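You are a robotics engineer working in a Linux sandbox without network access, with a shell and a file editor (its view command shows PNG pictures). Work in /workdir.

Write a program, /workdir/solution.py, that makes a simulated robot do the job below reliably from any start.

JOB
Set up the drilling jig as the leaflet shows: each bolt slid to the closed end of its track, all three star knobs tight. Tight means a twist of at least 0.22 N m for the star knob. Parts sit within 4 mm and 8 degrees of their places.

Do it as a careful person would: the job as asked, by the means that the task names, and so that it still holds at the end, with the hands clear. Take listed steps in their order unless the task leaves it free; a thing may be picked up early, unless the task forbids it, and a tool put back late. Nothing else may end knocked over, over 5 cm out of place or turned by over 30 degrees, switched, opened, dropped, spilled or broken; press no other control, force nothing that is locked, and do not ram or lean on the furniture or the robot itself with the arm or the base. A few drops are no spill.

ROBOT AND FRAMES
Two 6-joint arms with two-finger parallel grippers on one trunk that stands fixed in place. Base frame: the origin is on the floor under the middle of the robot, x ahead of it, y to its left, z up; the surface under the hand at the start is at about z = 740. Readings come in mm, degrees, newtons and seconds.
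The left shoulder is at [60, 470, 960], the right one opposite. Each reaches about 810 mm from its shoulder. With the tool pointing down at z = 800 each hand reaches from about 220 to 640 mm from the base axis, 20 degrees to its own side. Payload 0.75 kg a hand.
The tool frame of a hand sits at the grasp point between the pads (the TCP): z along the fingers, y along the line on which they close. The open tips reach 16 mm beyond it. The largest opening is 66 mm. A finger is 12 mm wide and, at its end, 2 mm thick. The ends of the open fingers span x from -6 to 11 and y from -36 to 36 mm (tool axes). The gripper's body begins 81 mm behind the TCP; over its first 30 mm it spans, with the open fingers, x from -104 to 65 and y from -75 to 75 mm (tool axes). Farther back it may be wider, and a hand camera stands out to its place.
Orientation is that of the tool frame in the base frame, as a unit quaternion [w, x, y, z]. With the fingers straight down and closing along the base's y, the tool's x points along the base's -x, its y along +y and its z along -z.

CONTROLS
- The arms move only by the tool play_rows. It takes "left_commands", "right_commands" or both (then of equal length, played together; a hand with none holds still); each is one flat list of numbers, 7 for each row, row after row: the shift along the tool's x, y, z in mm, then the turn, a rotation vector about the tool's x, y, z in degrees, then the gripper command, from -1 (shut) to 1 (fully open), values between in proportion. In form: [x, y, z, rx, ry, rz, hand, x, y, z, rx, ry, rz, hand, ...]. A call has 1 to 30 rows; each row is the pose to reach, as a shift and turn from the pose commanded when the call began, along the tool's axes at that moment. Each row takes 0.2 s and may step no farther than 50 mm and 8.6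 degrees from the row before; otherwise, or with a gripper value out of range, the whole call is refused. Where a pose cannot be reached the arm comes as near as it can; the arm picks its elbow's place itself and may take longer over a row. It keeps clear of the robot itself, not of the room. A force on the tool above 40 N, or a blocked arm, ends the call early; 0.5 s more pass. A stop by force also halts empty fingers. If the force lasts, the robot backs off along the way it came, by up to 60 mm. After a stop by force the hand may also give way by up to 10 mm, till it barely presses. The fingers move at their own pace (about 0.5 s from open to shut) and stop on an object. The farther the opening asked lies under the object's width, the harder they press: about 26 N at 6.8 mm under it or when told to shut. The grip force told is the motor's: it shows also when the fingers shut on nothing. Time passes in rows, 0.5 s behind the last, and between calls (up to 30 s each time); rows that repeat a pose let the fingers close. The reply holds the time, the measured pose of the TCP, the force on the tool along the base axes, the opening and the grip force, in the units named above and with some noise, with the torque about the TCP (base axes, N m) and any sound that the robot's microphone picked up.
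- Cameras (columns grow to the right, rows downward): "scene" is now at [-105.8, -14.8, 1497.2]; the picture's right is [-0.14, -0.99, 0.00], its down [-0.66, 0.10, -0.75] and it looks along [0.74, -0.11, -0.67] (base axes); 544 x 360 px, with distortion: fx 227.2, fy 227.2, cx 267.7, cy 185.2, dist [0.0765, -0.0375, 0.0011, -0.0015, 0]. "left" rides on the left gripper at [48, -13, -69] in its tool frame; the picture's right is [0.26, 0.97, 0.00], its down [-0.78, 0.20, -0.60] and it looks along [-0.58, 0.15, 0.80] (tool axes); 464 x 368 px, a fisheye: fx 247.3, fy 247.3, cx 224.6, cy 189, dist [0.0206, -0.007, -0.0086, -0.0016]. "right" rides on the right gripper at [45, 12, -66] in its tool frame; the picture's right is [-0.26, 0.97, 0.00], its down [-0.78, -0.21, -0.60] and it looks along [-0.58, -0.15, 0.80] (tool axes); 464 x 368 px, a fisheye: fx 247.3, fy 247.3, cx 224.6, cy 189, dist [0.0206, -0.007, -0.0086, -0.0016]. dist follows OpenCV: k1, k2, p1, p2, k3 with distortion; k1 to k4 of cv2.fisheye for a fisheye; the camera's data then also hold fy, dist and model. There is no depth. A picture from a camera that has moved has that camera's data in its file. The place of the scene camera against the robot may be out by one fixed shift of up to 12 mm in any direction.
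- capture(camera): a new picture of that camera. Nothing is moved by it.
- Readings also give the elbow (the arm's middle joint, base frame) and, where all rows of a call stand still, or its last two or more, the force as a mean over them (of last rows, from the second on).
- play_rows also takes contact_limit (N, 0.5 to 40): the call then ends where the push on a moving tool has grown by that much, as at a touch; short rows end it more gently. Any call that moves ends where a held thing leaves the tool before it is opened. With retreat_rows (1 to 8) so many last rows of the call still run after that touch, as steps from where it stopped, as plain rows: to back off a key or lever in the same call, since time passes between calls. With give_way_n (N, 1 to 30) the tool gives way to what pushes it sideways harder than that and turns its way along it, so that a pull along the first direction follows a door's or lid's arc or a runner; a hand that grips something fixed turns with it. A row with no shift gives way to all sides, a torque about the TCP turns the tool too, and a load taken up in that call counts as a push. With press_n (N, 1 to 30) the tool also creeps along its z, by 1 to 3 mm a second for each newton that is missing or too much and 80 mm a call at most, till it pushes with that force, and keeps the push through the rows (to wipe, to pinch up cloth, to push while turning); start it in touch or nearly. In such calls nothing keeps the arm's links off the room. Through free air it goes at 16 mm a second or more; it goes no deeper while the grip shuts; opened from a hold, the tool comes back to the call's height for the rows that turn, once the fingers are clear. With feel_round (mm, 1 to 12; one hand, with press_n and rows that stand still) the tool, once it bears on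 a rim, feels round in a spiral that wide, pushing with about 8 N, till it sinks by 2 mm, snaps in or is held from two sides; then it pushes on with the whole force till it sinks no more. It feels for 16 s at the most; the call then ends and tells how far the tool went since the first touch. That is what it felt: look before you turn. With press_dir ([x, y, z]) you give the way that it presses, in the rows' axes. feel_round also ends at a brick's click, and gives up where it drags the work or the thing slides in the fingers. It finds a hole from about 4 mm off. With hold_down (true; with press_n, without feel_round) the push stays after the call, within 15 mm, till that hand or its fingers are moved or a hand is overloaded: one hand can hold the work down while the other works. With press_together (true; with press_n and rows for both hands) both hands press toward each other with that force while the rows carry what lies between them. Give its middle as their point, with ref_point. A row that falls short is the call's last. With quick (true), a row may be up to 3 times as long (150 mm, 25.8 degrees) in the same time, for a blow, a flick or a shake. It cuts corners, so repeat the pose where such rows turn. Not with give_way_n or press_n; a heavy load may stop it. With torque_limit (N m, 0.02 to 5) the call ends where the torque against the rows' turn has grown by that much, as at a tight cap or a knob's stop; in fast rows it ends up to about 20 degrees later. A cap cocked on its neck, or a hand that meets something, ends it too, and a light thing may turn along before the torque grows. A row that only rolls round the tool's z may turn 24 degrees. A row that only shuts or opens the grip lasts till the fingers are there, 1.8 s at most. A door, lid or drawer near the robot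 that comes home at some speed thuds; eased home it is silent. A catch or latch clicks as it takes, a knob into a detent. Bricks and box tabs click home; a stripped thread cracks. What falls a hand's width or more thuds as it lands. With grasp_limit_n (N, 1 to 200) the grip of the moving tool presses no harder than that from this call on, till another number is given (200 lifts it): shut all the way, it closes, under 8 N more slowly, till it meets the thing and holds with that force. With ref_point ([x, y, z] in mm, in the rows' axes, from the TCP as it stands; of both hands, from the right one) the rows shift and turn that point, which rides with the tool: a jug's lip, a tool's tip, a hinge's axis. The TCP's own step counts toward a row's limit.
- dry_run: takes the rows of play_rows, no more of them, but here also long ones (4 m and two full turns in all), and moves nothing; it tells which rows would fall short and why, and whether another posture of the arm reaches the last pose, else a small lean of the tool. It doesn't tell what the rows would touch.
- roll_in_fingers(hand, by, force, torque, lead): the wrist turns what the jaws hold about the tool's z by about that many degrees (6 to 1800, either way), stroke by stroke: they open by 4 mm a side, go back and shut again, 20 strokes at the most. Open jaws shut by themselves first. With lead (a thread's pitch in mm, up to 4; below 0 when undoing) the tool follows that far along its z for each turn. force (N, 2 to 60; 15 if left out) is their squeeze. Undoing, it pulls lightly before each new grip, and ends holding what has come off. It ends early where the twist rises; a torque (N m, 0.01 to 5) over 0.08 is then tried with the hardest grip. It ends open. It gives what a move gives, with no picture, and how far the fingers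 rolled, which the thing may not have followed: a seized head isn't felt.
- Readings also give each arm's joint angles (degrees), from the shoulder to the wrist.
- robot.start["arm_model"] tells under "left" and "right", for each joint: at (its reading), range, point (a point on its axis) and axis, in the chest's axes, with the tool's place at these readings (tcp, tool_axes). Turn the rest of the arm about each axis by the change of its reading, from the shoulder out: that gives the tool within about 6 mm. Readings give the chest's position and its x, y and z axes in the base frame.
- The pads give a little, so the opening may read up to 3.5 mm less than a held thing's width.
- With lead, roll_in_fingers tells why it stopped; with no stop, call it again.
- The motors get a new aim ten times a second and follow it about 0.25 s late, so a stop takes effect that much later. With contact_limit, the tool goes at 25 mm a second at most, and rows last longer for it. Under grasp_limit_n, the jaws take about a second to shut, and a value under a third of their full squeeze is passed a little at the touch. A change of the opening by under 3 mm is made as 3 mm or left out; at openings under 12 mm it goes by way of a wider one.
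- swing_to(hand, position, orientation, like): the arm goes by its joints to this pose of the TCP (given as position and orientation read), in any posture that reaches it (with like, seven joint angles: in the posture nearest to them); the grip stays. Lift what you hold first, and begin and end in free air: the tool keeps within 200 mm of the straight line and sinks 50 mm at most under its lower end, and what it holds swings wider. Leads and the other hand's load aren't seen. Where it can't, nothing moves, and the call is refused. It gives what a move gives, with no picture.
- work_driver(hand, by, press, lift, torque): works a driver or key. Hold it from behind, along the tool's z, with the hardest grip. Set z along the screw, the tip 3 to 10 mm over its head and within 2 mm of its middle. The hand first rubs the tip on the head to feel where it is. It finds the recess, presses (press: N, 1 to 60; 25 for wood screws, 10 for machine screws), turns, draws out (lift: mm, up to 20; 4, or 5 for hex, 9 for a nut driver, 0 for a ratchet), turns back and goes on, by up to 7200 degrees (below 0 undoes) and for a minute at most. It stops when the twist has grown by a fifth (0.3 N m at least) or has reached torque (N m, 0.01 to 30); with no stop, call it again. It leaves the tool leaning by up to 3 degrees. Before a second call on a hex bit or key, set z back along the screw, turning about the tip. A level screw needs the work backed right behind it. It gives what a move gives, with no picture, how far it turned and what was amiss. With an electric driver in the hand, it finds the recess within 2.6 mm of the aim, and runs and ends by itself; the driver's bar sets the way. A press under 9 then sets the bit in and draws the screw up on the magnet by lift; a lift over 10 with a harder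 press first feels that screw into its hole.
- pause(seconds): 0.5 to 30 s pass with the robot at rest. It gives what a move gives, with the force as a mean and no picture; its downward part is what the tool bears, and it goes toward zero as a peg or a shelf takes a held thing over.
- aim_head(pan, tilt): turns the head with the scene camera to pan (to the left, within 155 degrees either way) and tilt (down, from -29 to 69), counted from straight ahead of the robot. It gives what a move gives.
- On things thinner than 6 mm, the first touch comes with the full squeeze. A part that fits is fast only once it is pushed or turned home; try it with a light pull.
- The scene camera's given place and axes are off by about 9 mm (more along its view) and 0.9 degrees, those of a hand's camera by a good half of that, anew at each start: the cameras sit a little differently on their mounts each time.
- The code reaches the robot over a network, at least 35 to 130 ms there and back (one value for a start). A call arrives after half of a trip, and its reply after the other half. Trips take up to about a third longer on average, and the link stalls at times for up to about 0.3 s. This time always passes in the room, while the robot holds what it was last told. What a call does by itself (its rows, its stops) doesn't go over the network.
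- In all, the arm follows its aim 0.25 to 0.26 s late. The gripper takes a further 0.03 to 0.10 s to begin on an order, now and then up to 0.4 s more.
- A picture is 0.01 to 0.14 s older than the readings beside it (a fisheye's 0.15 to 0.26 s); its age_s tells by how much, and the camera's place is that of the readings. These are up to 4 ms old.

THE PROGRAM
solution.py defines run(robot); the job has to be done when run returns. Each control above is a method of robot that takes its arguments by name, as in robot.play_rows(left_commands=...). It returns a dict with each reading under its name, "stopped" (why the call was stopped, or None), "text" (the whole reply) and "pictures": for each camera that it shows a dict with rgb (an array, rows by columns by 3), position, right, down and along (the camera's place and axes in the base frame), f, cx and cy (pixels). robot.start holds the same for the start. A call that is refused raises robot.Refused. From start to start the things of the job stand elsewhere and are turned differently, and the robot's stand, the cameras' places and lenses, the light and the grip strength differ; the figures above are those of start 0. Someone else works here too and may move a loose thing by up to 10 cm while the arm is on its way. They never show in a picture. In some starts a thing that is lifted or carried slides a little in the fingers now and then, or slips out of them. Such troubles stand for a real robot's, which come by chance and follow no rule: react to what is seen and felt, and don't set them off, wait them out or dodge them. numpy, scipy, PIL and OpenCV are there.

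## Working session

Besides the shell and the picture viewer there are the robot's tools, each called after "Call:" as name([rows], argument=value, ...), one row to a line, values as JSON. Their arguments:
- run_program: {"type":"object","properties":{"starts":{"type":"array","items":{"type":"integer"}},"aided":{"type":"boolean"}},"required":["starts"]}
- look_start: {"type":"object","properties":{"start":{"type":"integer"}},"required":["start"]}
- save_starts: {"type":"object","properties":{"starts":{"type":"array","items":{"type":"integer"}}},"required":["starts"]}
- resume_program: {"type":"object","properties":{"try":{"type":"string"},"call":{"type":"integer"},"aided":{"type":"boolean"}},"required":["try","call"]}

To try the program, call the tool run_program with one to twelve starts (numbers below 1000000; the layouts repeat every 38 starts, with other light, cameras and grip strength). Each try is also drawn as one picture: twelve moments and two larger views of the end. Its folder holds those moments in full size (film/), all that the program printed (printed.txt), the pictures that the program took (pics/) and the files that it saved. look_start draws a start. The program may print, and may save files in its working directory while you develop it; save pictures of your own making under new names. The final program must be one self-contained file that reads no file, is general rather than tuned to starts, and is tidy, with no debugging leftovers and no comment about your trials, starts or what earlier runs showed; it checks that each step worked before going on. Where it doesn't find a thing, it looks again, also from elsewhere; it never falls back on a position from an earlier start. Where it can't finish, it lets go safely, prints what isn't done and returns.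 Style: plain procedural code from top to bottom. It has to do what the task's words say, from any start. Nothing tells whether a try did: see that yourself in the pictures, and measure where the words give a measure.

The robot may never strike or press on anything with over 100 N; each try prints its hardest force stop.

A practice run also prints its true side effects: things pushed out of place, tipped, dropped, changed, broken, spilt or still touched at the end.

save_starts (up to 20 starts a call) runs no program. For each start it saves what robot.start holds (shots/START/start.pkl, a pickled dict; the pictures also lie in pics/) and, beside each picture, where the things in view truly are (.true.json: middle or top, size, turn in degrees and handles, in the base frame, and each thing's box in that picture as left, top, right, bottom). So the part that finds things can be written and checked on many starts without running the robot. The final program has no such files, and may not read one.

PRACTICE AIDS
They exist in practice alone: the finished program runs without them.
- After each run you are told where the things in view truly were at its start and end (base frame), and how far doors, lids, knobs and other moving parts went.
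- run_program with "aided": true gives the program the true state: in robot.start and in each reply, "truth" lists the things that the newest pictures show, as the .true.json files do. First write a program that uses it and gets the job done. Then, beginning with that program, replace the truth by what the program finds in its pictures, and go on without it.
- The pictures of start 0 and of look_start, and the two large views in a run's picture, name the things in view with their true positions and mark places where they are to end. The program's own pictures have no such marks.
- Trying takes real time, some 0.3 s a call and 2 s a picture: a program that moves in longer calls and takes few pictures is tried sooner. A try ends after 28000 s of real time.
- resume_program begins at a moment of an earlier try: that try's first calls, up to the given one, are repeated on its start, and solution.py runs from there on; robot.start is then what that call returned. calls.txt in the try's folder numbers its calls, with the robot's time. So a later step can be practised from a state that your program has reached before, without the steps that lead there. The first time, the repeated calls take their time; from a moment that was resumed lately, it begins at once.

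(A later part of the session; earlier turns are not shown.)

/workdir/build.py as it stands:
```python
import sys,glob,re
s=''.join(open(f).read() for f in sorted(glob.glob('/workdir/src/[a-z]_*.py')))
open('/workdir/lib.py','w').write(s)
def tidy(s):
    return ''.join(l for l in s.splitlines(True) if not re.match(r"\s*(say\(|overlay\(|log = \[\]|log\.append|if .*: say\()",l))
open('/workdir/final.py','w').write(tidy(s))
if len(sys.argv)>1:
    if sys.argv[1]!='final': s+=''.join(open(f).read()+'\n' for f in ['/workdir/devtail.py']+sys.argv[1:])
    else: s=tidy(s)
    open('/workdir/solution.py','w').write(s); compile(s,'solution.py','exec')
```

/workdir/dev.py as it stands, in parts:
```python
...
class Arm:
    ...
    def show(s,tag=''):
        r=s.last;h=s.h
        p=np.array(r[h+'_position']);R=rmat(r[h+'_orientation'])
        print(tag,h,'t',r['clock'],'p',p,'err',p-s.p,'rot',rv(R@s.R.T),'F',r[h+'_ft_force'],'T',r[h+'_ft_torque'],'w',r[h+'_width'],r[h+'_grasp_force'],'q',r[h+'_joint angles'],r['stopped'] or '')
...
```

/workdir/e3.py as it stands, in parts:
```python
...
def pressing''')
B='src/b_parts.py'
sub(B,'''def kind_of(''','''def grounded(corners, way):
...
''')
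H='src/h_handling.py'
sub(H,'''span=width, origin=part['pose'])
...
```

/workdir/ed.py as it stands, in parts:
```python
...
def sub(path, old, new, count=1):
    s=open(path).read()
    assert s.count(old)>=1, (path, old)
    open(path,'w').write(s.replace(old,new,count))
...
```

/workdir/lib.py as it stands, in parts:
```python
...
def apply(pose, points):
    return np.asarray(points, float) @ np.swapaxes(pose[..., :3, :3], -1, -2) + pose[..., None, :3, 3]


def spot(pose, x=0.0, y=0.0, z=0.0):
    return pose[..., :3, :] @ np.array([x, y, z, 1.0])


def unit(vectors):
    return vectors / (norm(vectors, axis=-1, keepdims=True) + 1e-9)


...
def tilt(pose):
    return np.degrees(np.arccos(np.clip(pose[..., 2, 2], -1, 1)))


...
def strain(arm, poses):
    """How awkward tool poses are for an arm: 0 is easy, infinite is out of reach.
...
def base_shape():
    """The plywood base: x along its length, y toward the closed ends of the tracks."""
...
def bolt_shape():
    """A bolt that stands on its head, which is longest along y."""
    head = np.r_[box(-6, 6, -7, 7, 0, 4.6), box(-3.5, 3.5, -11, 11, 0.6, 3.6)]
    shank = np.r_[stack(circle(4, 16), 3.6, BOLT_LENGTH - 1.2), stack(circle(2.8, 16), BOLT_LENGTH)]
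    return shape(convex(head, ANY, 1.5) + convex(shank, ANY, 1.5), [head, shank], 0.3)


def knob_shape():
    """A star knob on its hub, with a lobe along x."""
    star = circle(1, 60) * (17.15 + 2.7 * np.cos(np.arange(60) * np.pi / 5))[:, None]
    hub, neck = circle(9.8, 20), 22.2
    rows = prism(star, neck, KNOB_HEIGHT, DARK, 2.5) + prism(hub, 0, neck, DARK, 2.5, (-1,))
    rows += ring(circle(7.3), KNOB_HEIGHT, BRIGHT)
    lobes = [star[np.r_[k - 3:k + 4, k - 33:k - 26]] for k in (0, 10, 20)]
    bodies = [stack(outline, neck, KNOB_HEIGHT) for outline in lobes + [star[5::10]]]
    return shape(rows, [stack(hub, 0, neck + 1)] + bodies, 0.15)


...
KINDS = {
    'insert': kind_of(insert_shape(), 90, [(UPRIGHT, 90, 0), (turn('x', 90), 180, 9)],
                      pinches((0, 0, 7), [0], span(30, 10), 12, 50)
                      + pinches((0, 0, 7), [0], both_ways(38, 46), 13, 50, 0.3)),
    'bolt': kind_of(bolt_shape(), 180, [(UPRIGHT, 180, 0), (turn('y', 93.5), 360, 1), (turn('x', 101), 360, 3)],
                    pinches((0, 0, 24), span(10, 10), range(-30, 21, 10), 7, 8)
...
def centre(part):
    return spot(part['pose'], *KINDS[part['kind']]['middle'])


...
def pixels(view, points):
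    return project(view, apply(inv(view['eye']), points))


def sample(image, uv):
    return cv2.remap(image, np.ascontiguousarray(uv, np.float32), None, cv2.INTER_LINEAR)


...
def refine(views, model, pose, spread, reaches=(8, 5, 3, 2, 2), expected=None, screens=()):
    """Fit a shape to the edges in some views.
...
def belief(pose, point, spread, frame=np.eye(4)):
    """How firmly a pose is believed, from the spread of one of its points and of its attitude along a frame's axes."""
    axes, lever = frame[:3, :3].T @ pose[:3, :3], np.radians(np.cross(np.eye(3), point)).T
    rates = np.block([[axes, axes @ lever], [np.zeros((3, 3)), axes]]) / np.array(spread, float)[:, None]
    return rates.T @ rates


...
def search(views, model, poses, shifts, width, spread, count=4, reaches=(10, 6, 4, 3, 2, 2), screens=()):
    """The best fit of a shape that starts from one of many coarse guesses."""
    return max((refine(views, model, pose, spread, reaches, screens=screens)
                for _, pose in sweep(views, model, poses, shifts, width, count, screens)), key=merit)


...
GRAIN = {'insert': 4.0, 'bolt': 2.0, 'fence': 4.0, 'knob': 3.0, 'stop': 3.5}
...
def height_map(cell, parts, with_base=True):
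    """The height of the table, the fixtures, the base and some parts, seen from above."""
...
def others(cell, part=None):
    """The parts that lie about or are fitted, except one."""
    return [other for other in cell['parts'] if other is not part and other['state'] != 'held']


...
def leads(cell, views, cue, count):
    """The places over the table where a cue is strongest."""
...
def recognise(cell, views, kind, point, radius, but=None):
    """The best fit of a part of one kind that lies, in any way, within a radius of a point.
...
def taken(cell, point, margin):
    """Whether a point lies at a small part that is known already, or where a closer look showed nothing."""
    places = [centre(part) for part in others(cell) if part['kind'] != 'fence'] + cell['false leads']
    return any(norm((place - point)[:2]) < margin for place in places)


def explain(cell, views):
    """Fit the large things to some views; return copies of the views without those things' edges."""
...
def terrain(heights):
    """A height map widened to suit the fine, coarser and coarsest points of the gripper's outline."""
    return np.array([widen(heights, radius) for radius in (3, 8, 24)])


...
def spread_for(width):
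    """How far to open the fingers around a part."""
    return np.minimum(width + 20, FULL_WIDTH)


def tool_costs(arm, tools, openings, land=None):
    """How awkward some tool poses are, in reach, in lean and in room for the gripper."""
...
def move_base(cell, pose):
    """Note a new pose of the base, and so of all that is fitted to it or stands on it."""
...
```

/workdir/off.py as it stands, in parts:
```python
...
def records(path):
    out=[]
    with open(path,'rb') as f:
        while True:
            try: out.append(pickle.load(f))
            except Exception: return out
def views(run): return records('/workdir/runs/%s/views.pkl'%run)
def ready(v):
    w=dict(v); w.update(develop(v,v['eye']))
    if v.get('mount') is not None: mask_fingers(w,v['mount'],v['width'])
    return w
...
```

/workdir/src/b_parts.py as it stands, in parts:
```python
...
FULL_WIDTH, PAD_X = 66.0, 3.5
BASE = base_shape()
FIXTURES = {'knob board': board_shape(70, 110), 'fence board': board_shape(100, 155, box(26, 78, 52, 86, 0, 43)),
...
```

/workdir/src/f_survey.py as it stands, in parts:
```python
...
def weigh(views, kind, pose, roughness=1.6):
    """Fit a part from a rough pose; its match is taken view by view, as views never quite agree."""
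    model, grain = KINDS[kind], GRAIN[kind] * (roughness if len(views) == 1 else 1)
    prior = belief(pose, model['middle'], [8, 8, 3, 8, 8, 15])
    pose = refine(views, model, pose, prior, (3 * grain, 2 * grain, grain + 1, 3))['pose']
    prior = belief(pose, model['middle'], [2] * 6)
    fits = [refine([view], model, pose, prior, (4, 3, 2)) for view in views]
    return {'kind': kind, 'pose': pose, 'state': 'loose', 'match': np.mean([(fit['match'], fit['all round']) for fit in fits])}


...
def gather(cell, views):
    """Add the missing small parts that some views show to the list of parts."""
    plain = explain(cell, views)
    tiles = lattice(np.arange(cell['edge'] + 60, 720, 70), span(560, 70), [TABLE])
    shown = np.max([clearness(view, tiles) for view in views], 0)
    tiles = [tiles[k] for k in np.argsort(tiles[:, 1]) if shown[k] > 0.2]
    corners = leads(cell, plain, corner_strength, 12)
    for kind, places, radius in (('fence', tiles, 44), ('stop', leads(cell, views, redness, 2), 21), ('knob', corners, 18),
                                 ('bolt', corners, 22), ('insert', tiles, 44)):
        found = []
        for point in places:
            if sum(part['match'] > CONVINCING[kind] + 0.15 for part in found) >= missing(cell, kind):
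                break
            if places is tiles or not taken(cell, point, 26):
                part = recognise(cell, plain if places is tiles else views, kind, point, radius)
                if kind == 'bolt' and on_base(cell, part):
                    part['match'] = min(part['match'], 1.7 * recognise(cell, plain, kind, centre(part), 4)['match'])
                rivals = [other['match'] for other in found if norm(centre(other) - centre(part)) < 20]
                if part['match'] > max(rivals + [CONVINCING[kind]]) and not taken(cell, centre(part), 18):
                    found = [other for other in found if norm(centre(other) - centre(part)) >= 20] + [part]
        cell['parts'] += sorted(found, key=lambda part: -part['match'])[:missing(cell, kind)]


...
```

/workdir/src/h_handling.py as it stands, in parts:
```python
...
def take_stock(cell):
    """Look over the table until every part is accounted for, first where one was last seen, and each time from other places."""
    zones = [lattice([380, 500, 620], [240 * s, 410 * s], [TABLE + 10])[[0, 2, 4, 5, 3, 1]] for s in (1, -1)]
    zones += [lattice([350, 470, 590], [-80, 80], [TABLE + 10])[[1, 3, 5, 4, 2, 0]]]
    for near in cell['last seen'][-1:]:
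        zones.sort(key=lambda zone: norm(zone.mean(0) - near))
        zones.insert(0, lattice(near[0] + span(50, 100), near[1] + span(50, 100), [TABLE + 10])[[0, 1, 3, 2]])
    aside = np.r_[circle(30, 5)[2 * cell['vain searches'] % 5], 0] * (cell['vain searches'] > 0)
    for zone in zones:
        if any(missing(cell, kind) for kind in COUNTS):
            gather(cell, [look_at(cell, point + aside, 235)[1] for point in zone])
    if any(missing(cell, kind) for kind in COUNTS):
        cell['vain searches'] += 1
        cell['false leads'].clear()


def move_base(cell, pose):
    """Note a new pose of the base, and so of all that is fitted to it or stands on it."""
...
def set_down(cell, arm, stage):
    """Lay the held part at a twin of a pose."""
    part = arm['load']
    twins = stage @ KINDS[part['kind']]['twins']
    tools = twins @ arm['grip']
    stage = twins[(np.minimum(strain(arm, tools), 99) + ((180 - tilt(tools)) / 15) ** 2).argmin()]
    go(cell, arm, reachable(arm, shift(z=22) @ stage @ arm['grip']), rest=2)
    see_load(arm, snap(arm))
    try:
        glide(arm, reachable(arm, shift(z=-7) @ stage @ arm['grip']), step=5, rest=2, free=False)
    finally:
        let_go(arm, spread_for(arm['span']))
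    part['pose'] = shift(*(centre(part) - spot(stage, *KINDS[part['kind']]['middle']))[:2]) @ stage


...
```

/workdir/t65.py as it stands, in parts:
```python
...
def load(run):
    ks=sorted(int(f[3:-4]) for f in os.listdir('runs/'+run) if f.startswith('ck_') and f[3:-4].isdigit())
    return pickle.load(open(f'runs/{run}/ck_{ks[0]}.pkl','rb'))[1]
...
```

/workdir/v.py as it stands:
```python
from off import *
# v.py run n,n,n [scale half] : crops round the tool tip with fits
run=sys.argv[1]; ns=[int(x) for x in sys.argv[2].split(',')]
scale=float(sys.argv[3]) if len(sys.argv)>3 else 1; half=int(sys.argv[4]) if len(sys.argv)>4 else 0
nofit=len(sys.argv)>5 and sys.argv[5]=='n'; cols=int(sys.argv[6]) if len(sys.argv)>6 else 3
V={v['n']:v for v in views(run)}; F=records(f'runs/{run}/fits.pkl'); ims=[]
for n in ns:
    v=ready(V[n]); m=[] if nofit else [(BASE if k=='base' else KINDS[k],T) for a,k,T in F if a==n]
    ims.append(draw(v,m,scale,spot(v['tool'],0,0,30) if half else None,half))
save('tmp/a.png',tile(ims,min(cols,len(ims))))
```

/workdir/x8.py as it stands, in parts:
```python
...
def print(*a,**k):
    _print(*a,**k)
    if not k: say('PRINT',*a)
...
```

```bash
cd /workdir; cut -c1-200 runs/043_start77/notes.txt | grep -v " base \[\|checkpoint" | head -90
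```

```text
[568 924s]    fence [-0.9  1.  -0.   0.   0.1 -0.3] 0.59
[576 934s] parts fe 0.75 kn 0.81 kn 0.82 kn 0.63 bo 0.64 bo 0.55 st 0.70 in 0.81 bo 0.25
[576 934s] STEP the third bolt
[576 934s] take bolt left cost 19.16 grip 73 lean 2.94 to (array([389. , 177.3, 772.4]), 94)
[579 946s]  loose bolt False [473.5 291.1 744.9] moved [ 0.  0.  0. -0. -0. -0.] m 0.25 tilt 92.93
[581 950s]  loose bolt False [473.5 291.1 744.9] moved [ 0.  0.  0. -0. -0. -0.] m 0.25 tilt 92.93
[581 950s] TROUBLE the bolt is not where it was
[584 955s]    fence [-0.6  0.9 -0.  -0.  -0.  -0.2] 0.77
[592 966s] parts fe 0.75 kn 0.81 kn 0.82 kn 0.63 bo 0.64 bo 0.55 st 0.70 in 0.81 bo 0.21
[592 966s] STEP the third bolt
[592 966s] TROUBLE the bolt lies too near the base
[594 973s]    fence [-0.6  0.9 -0.  -0.  -0.  -0.2] 0.78
[594 973s] place cost 4.28 staying 15.63
[594 973s] drag [403.2  82.  740. ] -114.2 -> [396. 102. 740.] -104.2
[606 1000s]  lag [  5.9 -10.5  -9.1  -1.1   0.6  -2.9]
[611 1009s]  dragged to [409.2  92.4 740. ] -110.38
[611 1009s] place cost 3.48 staying 12.9
[611 1009s] drag [409.2  92.4 740. ] -110.38 -> [396.  112.4 740. ] -110.38
[623 1032s]  lag [ 1.5 -7.6  1.3 -0.7 -0.6  0.1]
[628 1039s]  dragged to [397.3 113.9 740. ] -110.34
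[628 1039s] STEP the third bolt
[628 1039s] TROUBLE no bolt can be brought to its place
[630 1042s]    fence [-0.7  0.9 -0.  -0.  -0.  -0.2] 0.78
[638 1052s] parts fe 0.75 kn 0.81 kn 0.82 kn 0.63 bo 0.64 bo 0.55 st 0.70 in 0.81 bo 0.27
[638 1052s] STEP the third bolt
[638 1052s] TROUBLE the bolt lies too near the base
[640 1058s]    fence [-0.6  0.9 -0.  -0.  -0.  -0.2] 0.77
[640 1058s] place cost 9.39 staying 34.2
[640 1058s] drag [396.8 114.1 740. ] -110.31 -> [441.  114.1 740. ] -170.31
[650 1080s]  lag [-1.3  6.5 -5.4  0.8  0.9  2.7]
[663 1098s] parts fe 0.75 kn 0.81 kn 0.82 bo 0.64 bo 0.55 st 0.70 in 0.81 bo 0.27 kn 0.72
[663 1098s]  dragged to [444.9 149.3 740. ] -158.74
[663 1098s] place cost 4.04 staying 4.16
[663 1098s] STEP the third bolt
[663 1098s] take bolt right cost 9.66 grip 83 lean 46.44 to (array([339., -50., 740.]), 0)
[666 1110s]  loose bolt False [433.4 -63.2 774. ] moved [-0. -0.  0.  0.  0. -0.] m 0.27 tilt 101.44
[669 1120s]  loose bolt False [433.4 -63.2 774. ] moved [-0. -0.  0.  0.  0. -0.] m 0.27 tilt 101.44
[669 1120s] TROUBLE the bolt is not where it was
[672 1128s]    fence [-0.7  1.1  0.   0.   0.  -0.3] 0.74
[681 1144s] parts fe 0.75 kn 0.81 kn 0.82 bo 0.64 bo 0.55 st 0.70 in 0.81 kn 0.72 bo 0.61
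[681 1144s] place cost 3.14 staying 4.16
[681 1144s] drag [444.1 149.6 740. ] -158.76 -> [471.  149.6 740. ] -158.76
[692 1166s]  lag [-8.8  1.1 -6.7  1.   1.  -0.3]
[697 1173s]  dragged to [469.1 144.3 740. ] -158.71
[697 1173s] STEP the third bolt
[697 1173s] take bolt right cost 14.31 grip 76 lean 16.21 to (array([ 382.5, -179.7,  755.4]), 94)
[700 1184s]  loose bolt True [498.9 -24.1 743.5] moved [ 1.3 -1.9  0.6 -0.8 -0.3 -0.3] m 0.61 tilt 93.5
[706 1191s]  took True w 6.1
[708 1194s]  load bolt w 6.1 moved [-0.6  0.2 -0.4 -0.1 -0.4  0.3] m 0.32
[711 1200s] take bolt left cost 7.7 grip 66 lean 45.5 to (array([499., 230., 766.]), 0)
[714 1212s]  loose bolt True [ 383.4 -160.9  754.1] moved [ 0.2 -1.6 -3.5  0.7 -0.   0. ] m 0.38 tilt 93.46
[719 1219s]  took True w 6.1
[721 1224s]  load bolt w 6.1 moved [ 1.4 -0.   0.4 -0.  -0.9 -0.7] m 0.5
[724 1230s] take bolt left cost 0.57 grip 3 lean 0.0 to None
[727 1240s]  loose bolt False [500.1 223.7 786. ] moved [ 0. -0.  0.  0.  0.  0.] m 0.38 tilt 0.0
[729 1244s]  loose bolt False [500.1 223.7 786. ] moved [ 0. -0.  0.  0.  0.  0.] m 0.38 tilt 0.0
[729 1244s] TROUBLE the bolt is not where it was
[729 1244s] END
```

```bash
cd /workdir; python v.py 043_start77 700,708,714,721,727,729 1.6 130 y 3; python - <<'E'
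import sys; sys.path.insert(0,'/workdir')
from off import *
for v in views('043_start77'):
    if v['n']>=700: print(v['n'],[(t['centre'],t['tilt'],t['yaw']) for t in v['truth'] if t['name']=='track bolt' and t['centre'][2]<790 and t['centre'][2]!=779 and t['centre'][2]!=778], spot(v['tool']))
for n,name,k,r in records('/workdir/runs/043_start77/log.pkl'):
    if 719<=n<=725 and name=='play_rows':
        s='left' if 'left_commands' in k else 'right'
        print(n,s,np.array(r[s+'_position']),np.array(r[s+'_ft_force']),r[s+'_width'],len(k.get(s+'_commands',[]))//7,r.get('heard'))
E
```

```text
700 [([498.0, -26.0, 745.0], 93, 84.0)] [485.6 -35.6 796. ]
708 [([376.0, -163.0, 782.0], 93, 107.0)] [ 377.4 -166.1  792.7]
714 [([380.0, -160.0, 754.0], 94, 99.0)] [ 368.7 -115.2  789.5]
721 [] [482.8 213.4 815.8]
727 [([483.0, 197.0, 771.0], 95, 59.0)] [499.3 226.4 846.1]
729 [([483.0, 197.0, 771.0], 95, 59.0)] [461.9 233.7 882.5]
719 left [ 388.4 -146.9  789.4] [  7.2 -10.8  -6.5] 6.1 5 None
720 left [480.4 218.7 812. ] [ 1.5 -1.4  2.3] 6.1 24 None
722 left [488.9 214.9 801.9] [-15.3  13.   25.5] 6.1 8 None
723 left [489.5 214.3 802.1] [-14.9  13.9  23.8] 28.2 1 None
724 left [489.  213.1 839.4] [ 0.4  0.8 -4.6] 28.2 9 None
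725 left [490.2 227.4 844.3] [11.3 -7.5 -3.2] 28.2 30 None
```

View /workdir/tmp/a.png

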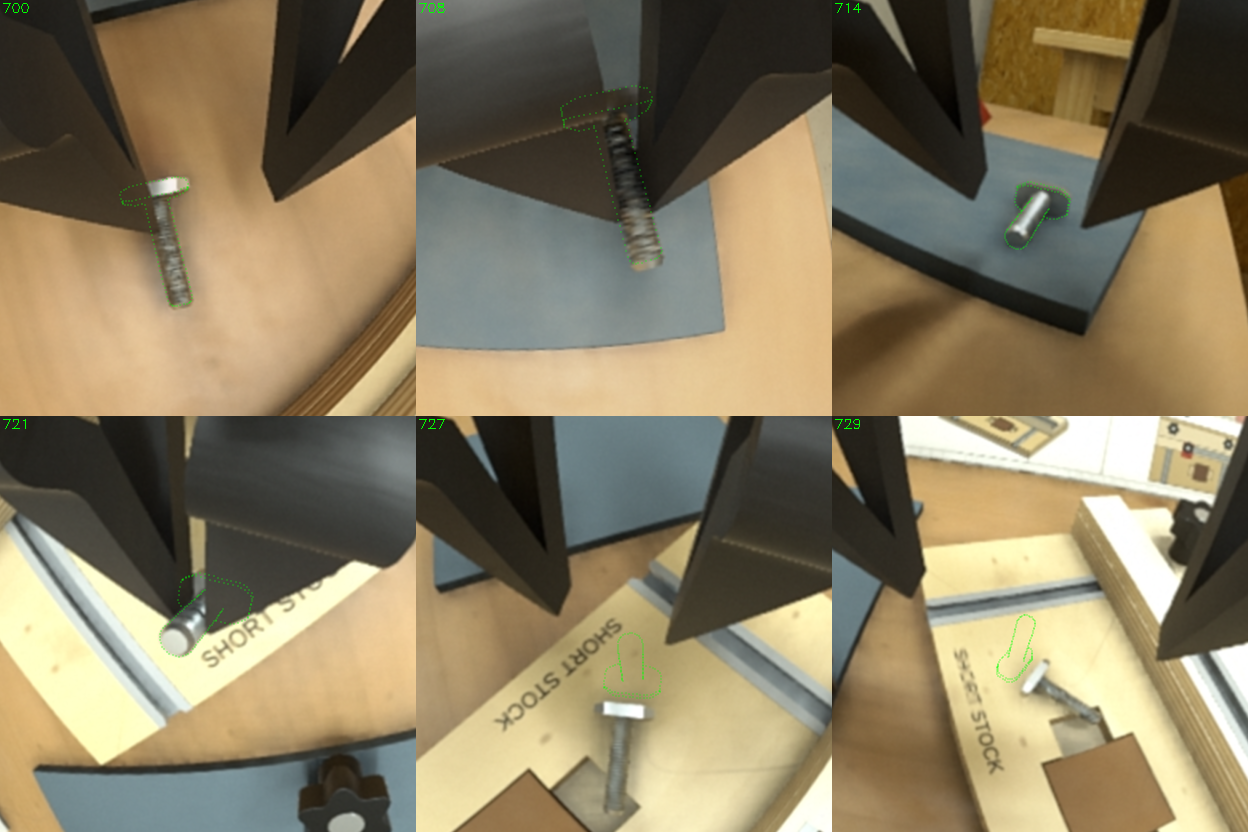

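```bash
cd /workdir; python - <<'E'
import re,glob,numpy as np
S=[];C=[];F=[]
for f in sorted(glob.glob('runs/04[012]*/notes.txt')):
    L=open(f).read().splitlines()
    p=[l for l in L if '] parts' in l][1 if 1 else 0]
    S+=[float(x) for x in re.findall(r'bo (\S+)',p)]
    last=None
    for l in L:
        m=re.search(r'loose bolt True .* m (\S+) tilt (\S+)',l)
        if m: last=(float(m[1]),float(m[2]),f[5:-10])
        if 'took' in l and last:
            (C if 'True' in l else F).append(last); last=None
print('survey',np.sort(S)[:15],len(S))
print('taken standing',np.sort([c[0] for c in C if c[1]<30])[:15],len(C))
print('taken lying',np.sort([c[0] for c in C if c[1]>30]))
print('not taken',sorted([(c[0],round(c[1]),c[2][4:]) for c in F if '77' not in c[2]]))
print('77', np.sort([c[0] for c in F if '77' in c[2]]))
E
grep -h "parts" runs/04[012]*/notes.txt | grep -v "^\[[0-9][0-9] " | grep -o "bo [0-9.]*$" | sort | uniq -c | awk '{printf "%s×%s ",$3,$1}'
```

```text
survey [0.23 0.24 0.24 0.26 0.27 0.29 0.29 0.29 0.34 0.35 0.38 0.38 0.38 0.38
 0.39] 108
taken standing [0.28 0.39 0.4  0.41 0.41 0.42 0.42 0.43 0.43 0.44 0.46 0.46 0.46 0.47
 0.47] 155
taken lying [0.23 0.26 0.28 0.38 0.39 0.39 0.41 0.42 0.46 0.46 0.49 0.52 0.53 0.54
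 0.55 0.55 0.59 0.62 0.64 0.67]
not taken [(0.21, 93, 'start55'), (0.24, 94, 'start80'), (0.25, 101, 'start80'), (0.26, 93, 'start80'), (0.26, 101, 'start55'), (0.27, 101, 'start55'), (0.28, 101, 'start55'), (0.28, 101, 'start55'), (0.28, 101, 'start55'), (0.28, 101, 'start55'), (0.29, 94, 'start55'), (0.29, 94, 'start55'), (0.29, 94, 'start55'), (0.29, 101, 'start55'), (0.29, 101, 'start55'), (0.3, 93, 'start55'), (0.3, 93, 'start55'), (0.3, 93, 'start55'), (0.3, 93, 'start55'), (0.3, 93, 'start55'), (0.3, 93, 'start55'), (0.3, 93, 'start55'), (0.3, 93, 'start55'), (0.3, 93, 'start55'), (0.3, 94, 'start55'), (0.3, 94, 'start55'), (0.3, 94, 'start55'), (0.3, 94, 'start55'), (0.3, 94, 'start55'), (0.3, 94, 'start55'), (0.3, 101, 'start55'), (0.3, 101, 'start55'), (0.3, 101, 'start55'), (0.31, 93, 'start55'), (0.31, 93, 'start55'), (0.31, 93, 'start55'), (0.31, 93, 'start55'), (0.31, 93, 'start55'), (0.31, 93, 'start55'), (0.31, 93, 'start55'), (0.31, 93, 'start55'), (0.31, 93, 'start55'), (0.31, 93, 'start55'), (0.31, 93, 'start80'), (0.31, 94, 'start55'), (0.31, 94, 'start55'), (0.31, 101, 'start55'), (0.31, 101, 'start55'), (0.32, 93, 'start55'), (0.32, 93, 'start55'), (0.32, 94, 'start55'), (0.32, 101, 'start55'), (0.33, 93, 'start55'), (0.33, 93, 'start55'), (0.33, 93, 'start55'), (0.34, 93, 'start55'), (0.34, 93, 'start55'), (0.34, 93, 'start55'), (0.34, 93, 'start55'), (0.34, 93, 'start55'), (0.34, 93, 'start55'), (0.34, 93, 'start55'), (0.34, 101, 'start55'), (0.35, 93, 'start55'), (0.35, 93, 'start55'), (0.35, 93, 'start55'), (0.35, 93, 'start55'), (0.35, 93, 'start55'), (0.36, 89, 'start55'), (0.36, 93, 'start55'), (0.36, 93, 'start55'), (0.36, 93, 'start55'), (0.36, 93, 'start55'), (0.36, 94, 'start55'), (0.36, 101, 'start55'), (0.36, 101, 'start55'), (0.36, 101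, 'start55'), (0.36, 101, 'start55'), (0.37, 88, 'start55'), (0.37, 94, 'start55'), (0.37, 101, 'start55'), (0.37, 101, 'start55'), (0.37, 101, 'start55'), (0.37, 101, 'start55'), (0.37, 101, 'start55'), (0.37, 101, 'start55'), (0.37, 101, 'start55'), (0.37, 101, 'start55'), (0.37, 101, 'start55'), (0.37, 101, 'start55'), (0.37, 101, 'start55'), (0.38, 101, 'start55'), (0.38, 101, 'start55'), (0.38, 101, 'start55'), (0.38, 101, 'start55'), (0.38, 101, 'start55'), (0.38, 101, 'start55'), (0.38, 101, 'start55'), (0.38, 101, 'start55'), (0.38, 101, 'start55'), (0.39, 88, 'start55'), (0.39, 88, 'start55'), (0.39, 94, 'start55'), (0.39, 101, 'start55'), (0.39, 101, 'start55'), (0.39, 101, 'start55'), (0.39, 101, 'start55'), (0.39, 101, 'start55'), (0.39, 101, 'start55'), (0.4, 88, 'start55'), (0.4, 94, 'start55'), (0.4, 101, 'start55'), (0.4, 101, 'start55'), (0.4, 101, 'start55'), (0.4, 101, 'start55'), (0.4, 101, 'start55'), (0.4, 101, 'start55'), (0.4, 101, 'start55'), (0.4, 101, 'start55'), (0.41, 94, 'start55'), (0.41, 101, 'start55'), (0.41, 101, 'start55'), (0.41, 101, 'start55'), (0.42, 88, 'start55'), (0.42, 93, 'start55'), (0.42, 101, 'start55'), (0.42, 101, 'start55'), (0.42, 101, 'start55'), (0.43, 93, 'start55'), (0.43, 94, 'start55'), (0.43, 101, 'start55'), (0.43, 101, 'start55'), (0.44, 101, 'start55'), (0.44, 101, 'start55'), (0.44, 101, 'start55'), (0.44, 101, 'start55'), (0.44, 101, 'start55'), (0.44, 101, 'start55'), (0.45, 94, 'start55'), (0.45, 94, 'start55'), (0.45, 97, 'start80'), (0.45, 101, 'start55'), (0.45, 101, 'start55'), (0.45, 101, 'start55'), (0.46, 93, 'start55'), (0.46, 94, 'start90'), (0.46, 101, 'start55'), (0.47, 93, 'start55'), (0.47, 94, 'start55'), (0.47, 94, 'start55'), (0.48, 94, 'start55'), (0.48, 94, 'start55'), (0.49, 88, 'start55'),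 (0.49, 93, 'start80'), (0.49, 94, 'start55'), (0.49, 94, 'start55'), (0.49, 94, 'start55'), (0.49, 94, 'start55'), (0.49, 101, 'start55'), (0.49, 101, 'start55'), (0.5, 88, 'start55'), (0.5, 88, 'start55'), (0.5, 88, 'start55'), (0.5, 88, 'start55'), (0.5, 94, 'start55'), (0.51, 88, 'start55'), (0.51, 93, 'start80'), (0.52, 88, 'start55'), (0.52, 88, 'start55'), (0.52, 88, 'start55'), (0.52, 93, 'start55'), (0.53, 88, 'start55'), (0.54, 0, 'start86'), (0.54, 88, 'start55'), (0.54, 88, 'start55'), (0.55, 88, 'start55'), (0.55, 88, 'start80'), (0.56, 93, 'start55'), (0.58, 87, 'start55'), (0.71, 0, 'start86')]
77 [0.21 0.21 0.22 0.22 0.23 0.23 0.25 0.28 0.28 0.3  0.31 0.31 0.33 0.34
 0.34 0.35 0.35 0.36 0.37 0.38 0.39 0.42 0.44 0.45]
0.23×2 0.30×1 0.32×1 0.38×1 0.41×1 0.42×1 0.46×1 0.48×1 0.57×1 0.60×1 0.66×2 0.67×1 0.68×4 0.69×1 
```

```bash
cd /workdir; python - <<'E'
from ed import *
sub('src/h_handling.py','''    stage = twins[(np.minimum(strain(arm, tools), 99) + ((180 - tilt(tools)) / 15) ** 2).argmin()]
''','''    cramp = tool_costs(arm, tools, spread_for(arm['span']), terrain(height_map(cell, others(cell))))
    stage = twins[(np.minimum(cramp, 60) + np.minimum(strain(arm, tools), 99) + ((180 - tilt(tools)) / 15) ** 2).argmin()]
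''')
E
python build.py; cat > t67.py <<'E'
from off import *
import os,re,random
random.seed(1)
M=KINDS['bolt']; rows=[]
for run in sorted(os.listdir('runs')):
    if run<'036' or not os.path.exists(f'runs/{run}/notes.txt'): continue
    L=open(f'runs/{run}/notes.txt').read()
    ns=[(int(m[1]),float(m[2])) for m in re.finditer(r'\[(\d+) \d+s\]  loose bolt True .* m (\S+) tilt (\S+)',L) if float(m[3])>45]
    if not ns: continue
    if len(ns)>14: ns=sorted(random.sample(ns,14))
    V={v['n']:v for v in views(run)}; F=records(f'runs/{run}/fits.pkl')
    for n,m in ns:
        if n not in V or not V[n]['truth']: continue
        T=[T for a,k,T in F if a==n and k=='bolt'][-1]; v=ready(V[n]); c=spot(T,*M['middle'])
        d=min([norm(t['centre']-c) for t in v['truth'] if t['name']=='track bolt' and t['tilt']>45],default=99)
        f=refine([v],M,T,belief(T,M['middle'],[.5]*6),(3,2))
        # ends only: edges across the axis
        keep=np.abs(unit(M['along'])[:,2])<0.5
        E={k:(x[keep] if isinstance(x,np.ndarray) else x) for k,x in M.items()}
        e=refine([v],E,f['pose'],belief(T,M['middle'],[.3]*6),(2,))
        at=np.c_[np.zeros((12,2)),np.linspace(8,37,12)]; uv=pixels(v,apply(T,at)); tone=sample(v['tone'],uv[None])[0]
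        rows.append((d<16,run,n,m,f['match'],f['all round'],e['match'],*np.median(tone,0)))
for r in sorted(rows): print('REAL ' if r[0] else 'false',r[1],r[2],' '.join('%.2f'%x for x in r[3:]))
E
python t67.py
```

```text
Traceback (most recent call last):
  File "/workdir/t67.py", line 19, in <module>
    E={k:(x[keep] if isinstance(x,np.ndarray) else x) for k,x in M.items()}
          ~^^^^^^
IndexError: boolean index did not match indexed array along axis 0; size of axis is 64 but size of corresponding boolean axis is 644
```

```bash
cd /workdir; sed -i "s/E={k:(x\[keep\] if isinstance(x,np.ndarray) else x) for k,x in M.items()}/E=dict(M,**{k:M[k][keep] for k in ('at','along','inward','tint','faces')})/" t67.py; python t67.py
```

```text
false 040_start55 652 0.31 0.40 0.15 0.11 5.08 0.04 -0.00
false 040_start55 725 0.30 0.40 0.12 0.12 5.09 0.04 -0.00
false 040_start55 784 0.49 0.58 0.44 0.33 5.02 0.03 -0.01
false 040_start55 832 0.40 0.53 0.26 0.24 5.23 0.02 -0.01
false 040_start55 840 0.38 0.53 0.23 0.21 5.07 0.02 -0.01
false 040_start55 926 0.33 0.42 0.19 0.19 5.24 0.03 -0.01
false 040_start55 978 0.38 0.52 0.23 0.22 5.20 0.02 -0.01
false 040_start55 1132 0.37 0.53 0.22 0.21 5.20 0.02 -0.01
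false 040_start55 1254 0.30 0.39 0.17 0.18 5.12 0.03 -0.01
false 040_start55 1276 0.37 0.52 0.23 0.21 5.15 0.02 -0.01
false 040_start55 1298 0.37 0.44 0.19 0.15 5.17 0.02 -0.01
false 040_start55 1312 0.42 0.46 0.28 0.15 4.97 0.03 -0.01
false 040_start55 1413 0.31 0.38 0.19 0.20 5.12 0.03 -0.01
false 040_start55 1470 0.28 0.33 0.16 0.26 5.27 0.03 -0.01
false 041_start77 566 0.35 0.48 0.17 0.00 5.24 0.02 -0.02
false 041_start77 586 0.30 0.42 0.11 0.00 5.24 0.02 -0.02
false 041_start77 618 0.44 0.46 0.25 0.26 4.79 0.00 -0.05
false 041_start77 633 0.33 0.42 0.17 0.18 5.34 -0.01 -0.05
false 041_start77 644 0.21 0.35 0.02 0.17 5.58 0.05 -0.01
false 041_start77 672 0.23 0.28 0.12 0.36 5.46 0.18 0.03
false 041_start77 674 0.22 0.35 0.06 0.27 5.38 0.10 0.01
false 041_start77 678 0.28 0.42 0.11 0.18 4.60 0.02 -0.03
false 041_start77 682 0.42 0.49 0.30 0.18 5.39 -0.03 -0.06
false 041_start77 706 0.34 0.40 0.21 0.26 5.30 -0.01 -0.06
false 041_start77 708 0.38 0.43 0.16 0.14 4.78 -0.00 -0.05
false 041_start77 727 0.28 0.40 0.07 0.18 5.57 0.19 0.00
false 041_start77 734 0.39 0.42 0.23 0.36 5.58 0.17 0.00
false 041_start77 748 0.37 0.42 0.19 0.29 5.59 0.14 0.00
false 041_start80 628 0.45 0.55 0.34 0.24 5.23 -0.01 -0.04
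false 041_start80 630 0.55 0.64 0.45 0.47 4.66 0.05 0.00
false 041_start80 633 0.25 0.34 0.06 0.34 5.62 0.01 -0.01
false 041_start80 636 0.51 0.57 0.39 0.34 4.74 0.04 -0.00
false 041_start80 638 0.49 0.56 0.35 0.35 4.74 0.04 -0.00
false 041_start80 650 0.26 0.35 0.10 0.23 5.55 -0.02 -0.04
false 041_start80 659 0.31 0.38 0.14 0.13 5.19 0.00 -0.03
false 041_start80 668 0.24 0.39 0.08 0.35 5.51 -0.02 -0.04
REAL  037_start19 506 0.55 0.54 0.36 0.55 4.69 0.12 0.02
REAL  037_start19 518 0.46 0.56 0.36 0.50 4.93 0.08 -0.00
REAL  037_start24 617 0.23 0.39 0.07 0.39 4.96 0.22 0.09
REAL  037_start24 629 0.57 0.63 0.43 0.68 5.13 0.11 0.03
REAL  037_start24 639 0.45 0.56 0.28 0.64 5.12 0.14 0.05
REAL  040_start29 522 0.41 0.43 0.23 0.49 4.83 0.17 0.09
REAL  040_start29 535 0.54 0.53 0.44 0.52 5.05 0.16 0.09
REAL  040_start31 488 0.26 0.32 0.13 0.35 4.83 0.16 0.05
REAL  040_start31 500 0.38 0.37 0.18 0.34 5.44 0.09 0.01
REAL  040_start33 569 0.52 0.53 0.34 0.53 4.96 0.16 0.04
REAL  040_start33 582 0.42 0.49 0.31 0.55 4.90 0.20 0.07
REAL  040_start35 678 0.62 0.59 0.45 0.57 5.10 0.13 0.07
REAL  040_start37 573 0.55 0.61 0.43 0.55 4.77 0.12 0.04
REAL  041_start79 504 0.49 0.56 0.38 0.43 4.83 0.18 0.03
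REAL  041_start80 692 0.67 0.68 0.57 0.60 5.63 0.01 0.00
REAL  041_start80 703 0.53 0.56 0.43 0.59 5.16 0.08 0.00
REAL  041_start83 519 0.28 0.35 0.08 0.39 4.73 0.20 0.08
REAL  041_start83 533 0.64 0.66 0.56 0.60 4.92 0.24 0.13
REAL  041_start88 483 0.39 0.45 0.28 0.45 4.98 0.14 0.04
REAL  041_start88 496 0.55 0.57 0.48 0.56 5.07 0.12 0.02
REAL  041_start90 549 0.46 0.52 0.29 0.54 5.06 0.20 0.11
REAL  041_start90 556 0.23 0.30 0.16 0.33 4.67 0.32 0.19
REAL  041_start90 572 0.46 0.49 0.33 0.53 5.01 0.20 0.10
REAL  042_start92 406 0.59 0.66 0.45 0.55 5.10 0.11 0.01
REAL  042_start95 852 0.46 0.48 0.32 0.53 4.97 0.14 0.04
REAL  042_start95 866 0.39 0.45 0.33 0.35 5.15 0.12 0.02
REAL  043_start77 700 0.61 0.60 0.53 0.52 4.96 0.10 0.01
REAL  043_start77 714 0.38 0.41 0.23 0.42 5.42 -0.01 -0.04
```

```bash
cd /workdir; cat > t68.py <<'E'
from off import *
import os,re,random
random.seed(1)
M=KINDS['bolt']; keep=np.abs(unit(M['along'])[:,2])<0.5
E=dict(M,**{k:M[k][keep] for k in ('at','along','inward','tint','faces')})
def weigh2(views, kind, pose, roughness=1.6):
    model, grain = KINDS[kind], GRAIN[kind] * (roughness if len(views) == 1 else 1)
    prior = belief(pose, model['middle'], [8, 8, 3, 8, 8, 15])
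    pose = refine(views, model, pose, prior, (3 * grain, 2 * grain, grain + 1, 3))['pose']
    prior = belief(pose, model['middle'], [2] * 6)
    fits = [refine([view], model, pose, prior, (4, 3, 2)) for view in views]
    ends=np.mean([refine([view],E,f['pose'],50*prior,(2,))['match'] for view,f in zip(views,fits)])
    r={'kind': kind, 'pose': pose, 'state': 'loose', 'match': np.mean([(fit['match'], fit['all round']) for fit in fits]),'ends':ends}
    ALL.append(r); return r
lib.weigh=weigh2
rows=[]
for run in sys.argv[1:]:
    L=open(f'runs/{run}/notes.txt').read()
    ns=[int(m[1]) for m in re.finditer(r'\[(\d+) \d+s\] parts',L) if int(m[1])>110]
    if len(ns)>5: ns=sorted(random.sample(ns,5))
    A=views(run); F=records(f'runs/{run}/fits.pkl'); ks=sorted(int(f[3:-4]) for f in os.listdir('runs/'+run) if f.startswith('ck_') and f[3:-4].isdigit())
    for n in ns:
        used={a for a,k,T in F}; g=[]
        for v in [v for v in A if v['n']<=n][::-1][:6]:
            if v['n'] in used: break
            g.append(ready(v))
        if not g: continue
        cell=pickle.load(open(f'runs/{run}/ck_{min([k for k in ks if k>=n],default=ks[-1])}.pkl','rb'))[1]
        b=[T for a,k,T in F if a<=n and k=='base']
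        if b: move_base(cell,b[-1])
        cell['parts']=[p for p in cell['parts'] if not (p['kind']=='bolt' and p['state']!='fitted')]; cell['false leads']=[]
        tr=[t for v in g for t in v['truth'] if t['name']=='track bolt']
        plain=explain(cell,g)
        for p in leads(cell,plain,corner_strength,12):
            if taken(cell,p,26): continue
            ALL=[]; r=recognise(cell,g,'bolt',p,22)
            if r['match']>0.19 and not taken(cell,centre(r),18):
                d=min([norm(t['centre']-centre(r)) for t in tr],default=99)
                rows.append((bool(d<16),bool(tilt(r['pose'])>45),round(r['ends'],2),round(r['match'],2),run,n))
pickle.dump(rows,open('tmp/r_%s.pkl'%sys.argv[1],'wb'))
E
(python t68.py 037_start19 037_start24 040_start29 040_start31 040_start33 040_start35 040_start37 040_start55 042_start92 &  python t68.py 041_start79 041_start80 041_start83 041_start88 041_start90 042_start95 043_start77 041_start77; wait); python - <<'E'
import pickle
R=pickle.load(open('/workdir/tmp/r_037_start19.pkl','rb'))+pickle.load(open('/workdir/tmp/r_041_start79.pkl','rb'))
for real in (True,False):
  for lying in (True,False):
    print('real' if real else 'false','lying' if lying else 'standing',' '.join('%.2f/%.2f'%(r[2],r[3]) for r in sorted(set(R)) if r[:2]==(real,lying)))
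E
```

```text
real lying 0.04/0.20 0.20/0.20 0.46/0.50 0.47/0.51 0.50/0.46 0.52/0.57 0.58/0.39 0.66/0.61 0.69/0.68 0.70/0.68
real standing 0.47/0.34
false lying 0.00/0.28 0.01/0.20 0.01/0.25 0.01/0.39 0.02/0.20 0.03/0.19 0.03/0.25 0.03/0.26 0.04/0.24 0.04/0.28 0.05/0.22 0.05/0.32 0.07/0.21 0.08/0.28 0.09/0.27 0.10/0.23 0.10/0.25 0.11/0.19 0.11/0.26 0.12/0.25 0.12/0.25 0.15/0.23 0.15/0.24 0.16/0.27 0.17/0.21 0.17/0.31 0.18/0.20 0.22/0.21 0.23/0.19 0.23/0.21 0.23/0.25 0.23/0.30 0.24/0.21 0.26/0.22 0.26/0.38 0.28/0.19 0.28/0.19 0.28/0.20 0.30/0.42 0.31/0.20 0.32/0.20 0.32/0.23 0.32/0.37 0.32/0.41 0.33/0.22 0.34/0.27 0.35/0.21 0.36/0.21 0.36/0.23 0.37/0.24 0.37/0.36 0.37/0.45 0.37/0.50 0.39/0.32 0.40/0.25 0.43/0.26 0.43/0.31 0.46/0.19 0.48/0.21
false standing 0.14/0.19 0.37/0.20
```

```bash
cd /workdir; python - <<'E'
from ed import *
import glob
f=[p for p in glob.glob('src/*.py') if 'def knob_shape' in open(p).read()][0]
sub(f,'''def knob_shape''','''def ends_of(model):
    """The edges of a shape that run across its z."""
    keep = np.abs(unit(model['along'])[:, 2]) < 0.5
    return {key: value[keep] if isinstance(value, np.ndarray) else value for key, value in model.items()}


def knob_shape''')
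sub('src/b_parts.py',"BASE = base_shape()","BASE, BOLT_ENDS = base_shape(), ends_of(bolt_shape())")
sub('src/f_survey.py','''    return {'kind': kind, 'pose': pose, 'state': 'loose', 'match': np.mean([(fit['match'], fit['all round']) for fit in fits])}
''','''    match = np.mean([(fit['match'], fit['all round']) for fit in fits])
    if kind == 'bolt' and tilt(pose) > 45:
        ends = np.mean([refine([view], BOLT_ENDS, fit['pose'], 50 * prior, (2,))['match'] for view, fit in zip(views, fits)])
        match *= np.clip(4 * ends - 0.4, 0, 1)
    return {'kind': kind, 'pose': pose, 'state': 'loose', 'match': match}
''')
sub('src/f_survey.py','''its match is taken view by view, as views never quite agree."""''','''its match is taken view by view, as views never quite agree.

    Any long edge resembles a lying bolt, so its head and tip have to show.
    """''')
sub('src/f_survey.py','''                rivals = [''','''                if kind == 'bolt' and tilt(part['pose']) > 45:
                    part['match'] -= max(0.12 - 0.04 * cell['vain searches'], 0)
                rivals = [''')
sub('src/h_handling.py','''        cell['false leads'].clear()
''','''        cell['false leads'].clear()
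    else:
        cell['vain searches'] = 0
''')
E
cat > x9.py <<'E'
E
python build.py x8.py; cp -r src src_044; python t63.py 042_start85
```

```text
042_start85 true t 13 | real 0.40 t10 [ 486. -471.  753.] | false flat 0.18 t 0 [305. 583. 745.] | false edge - 5s
```

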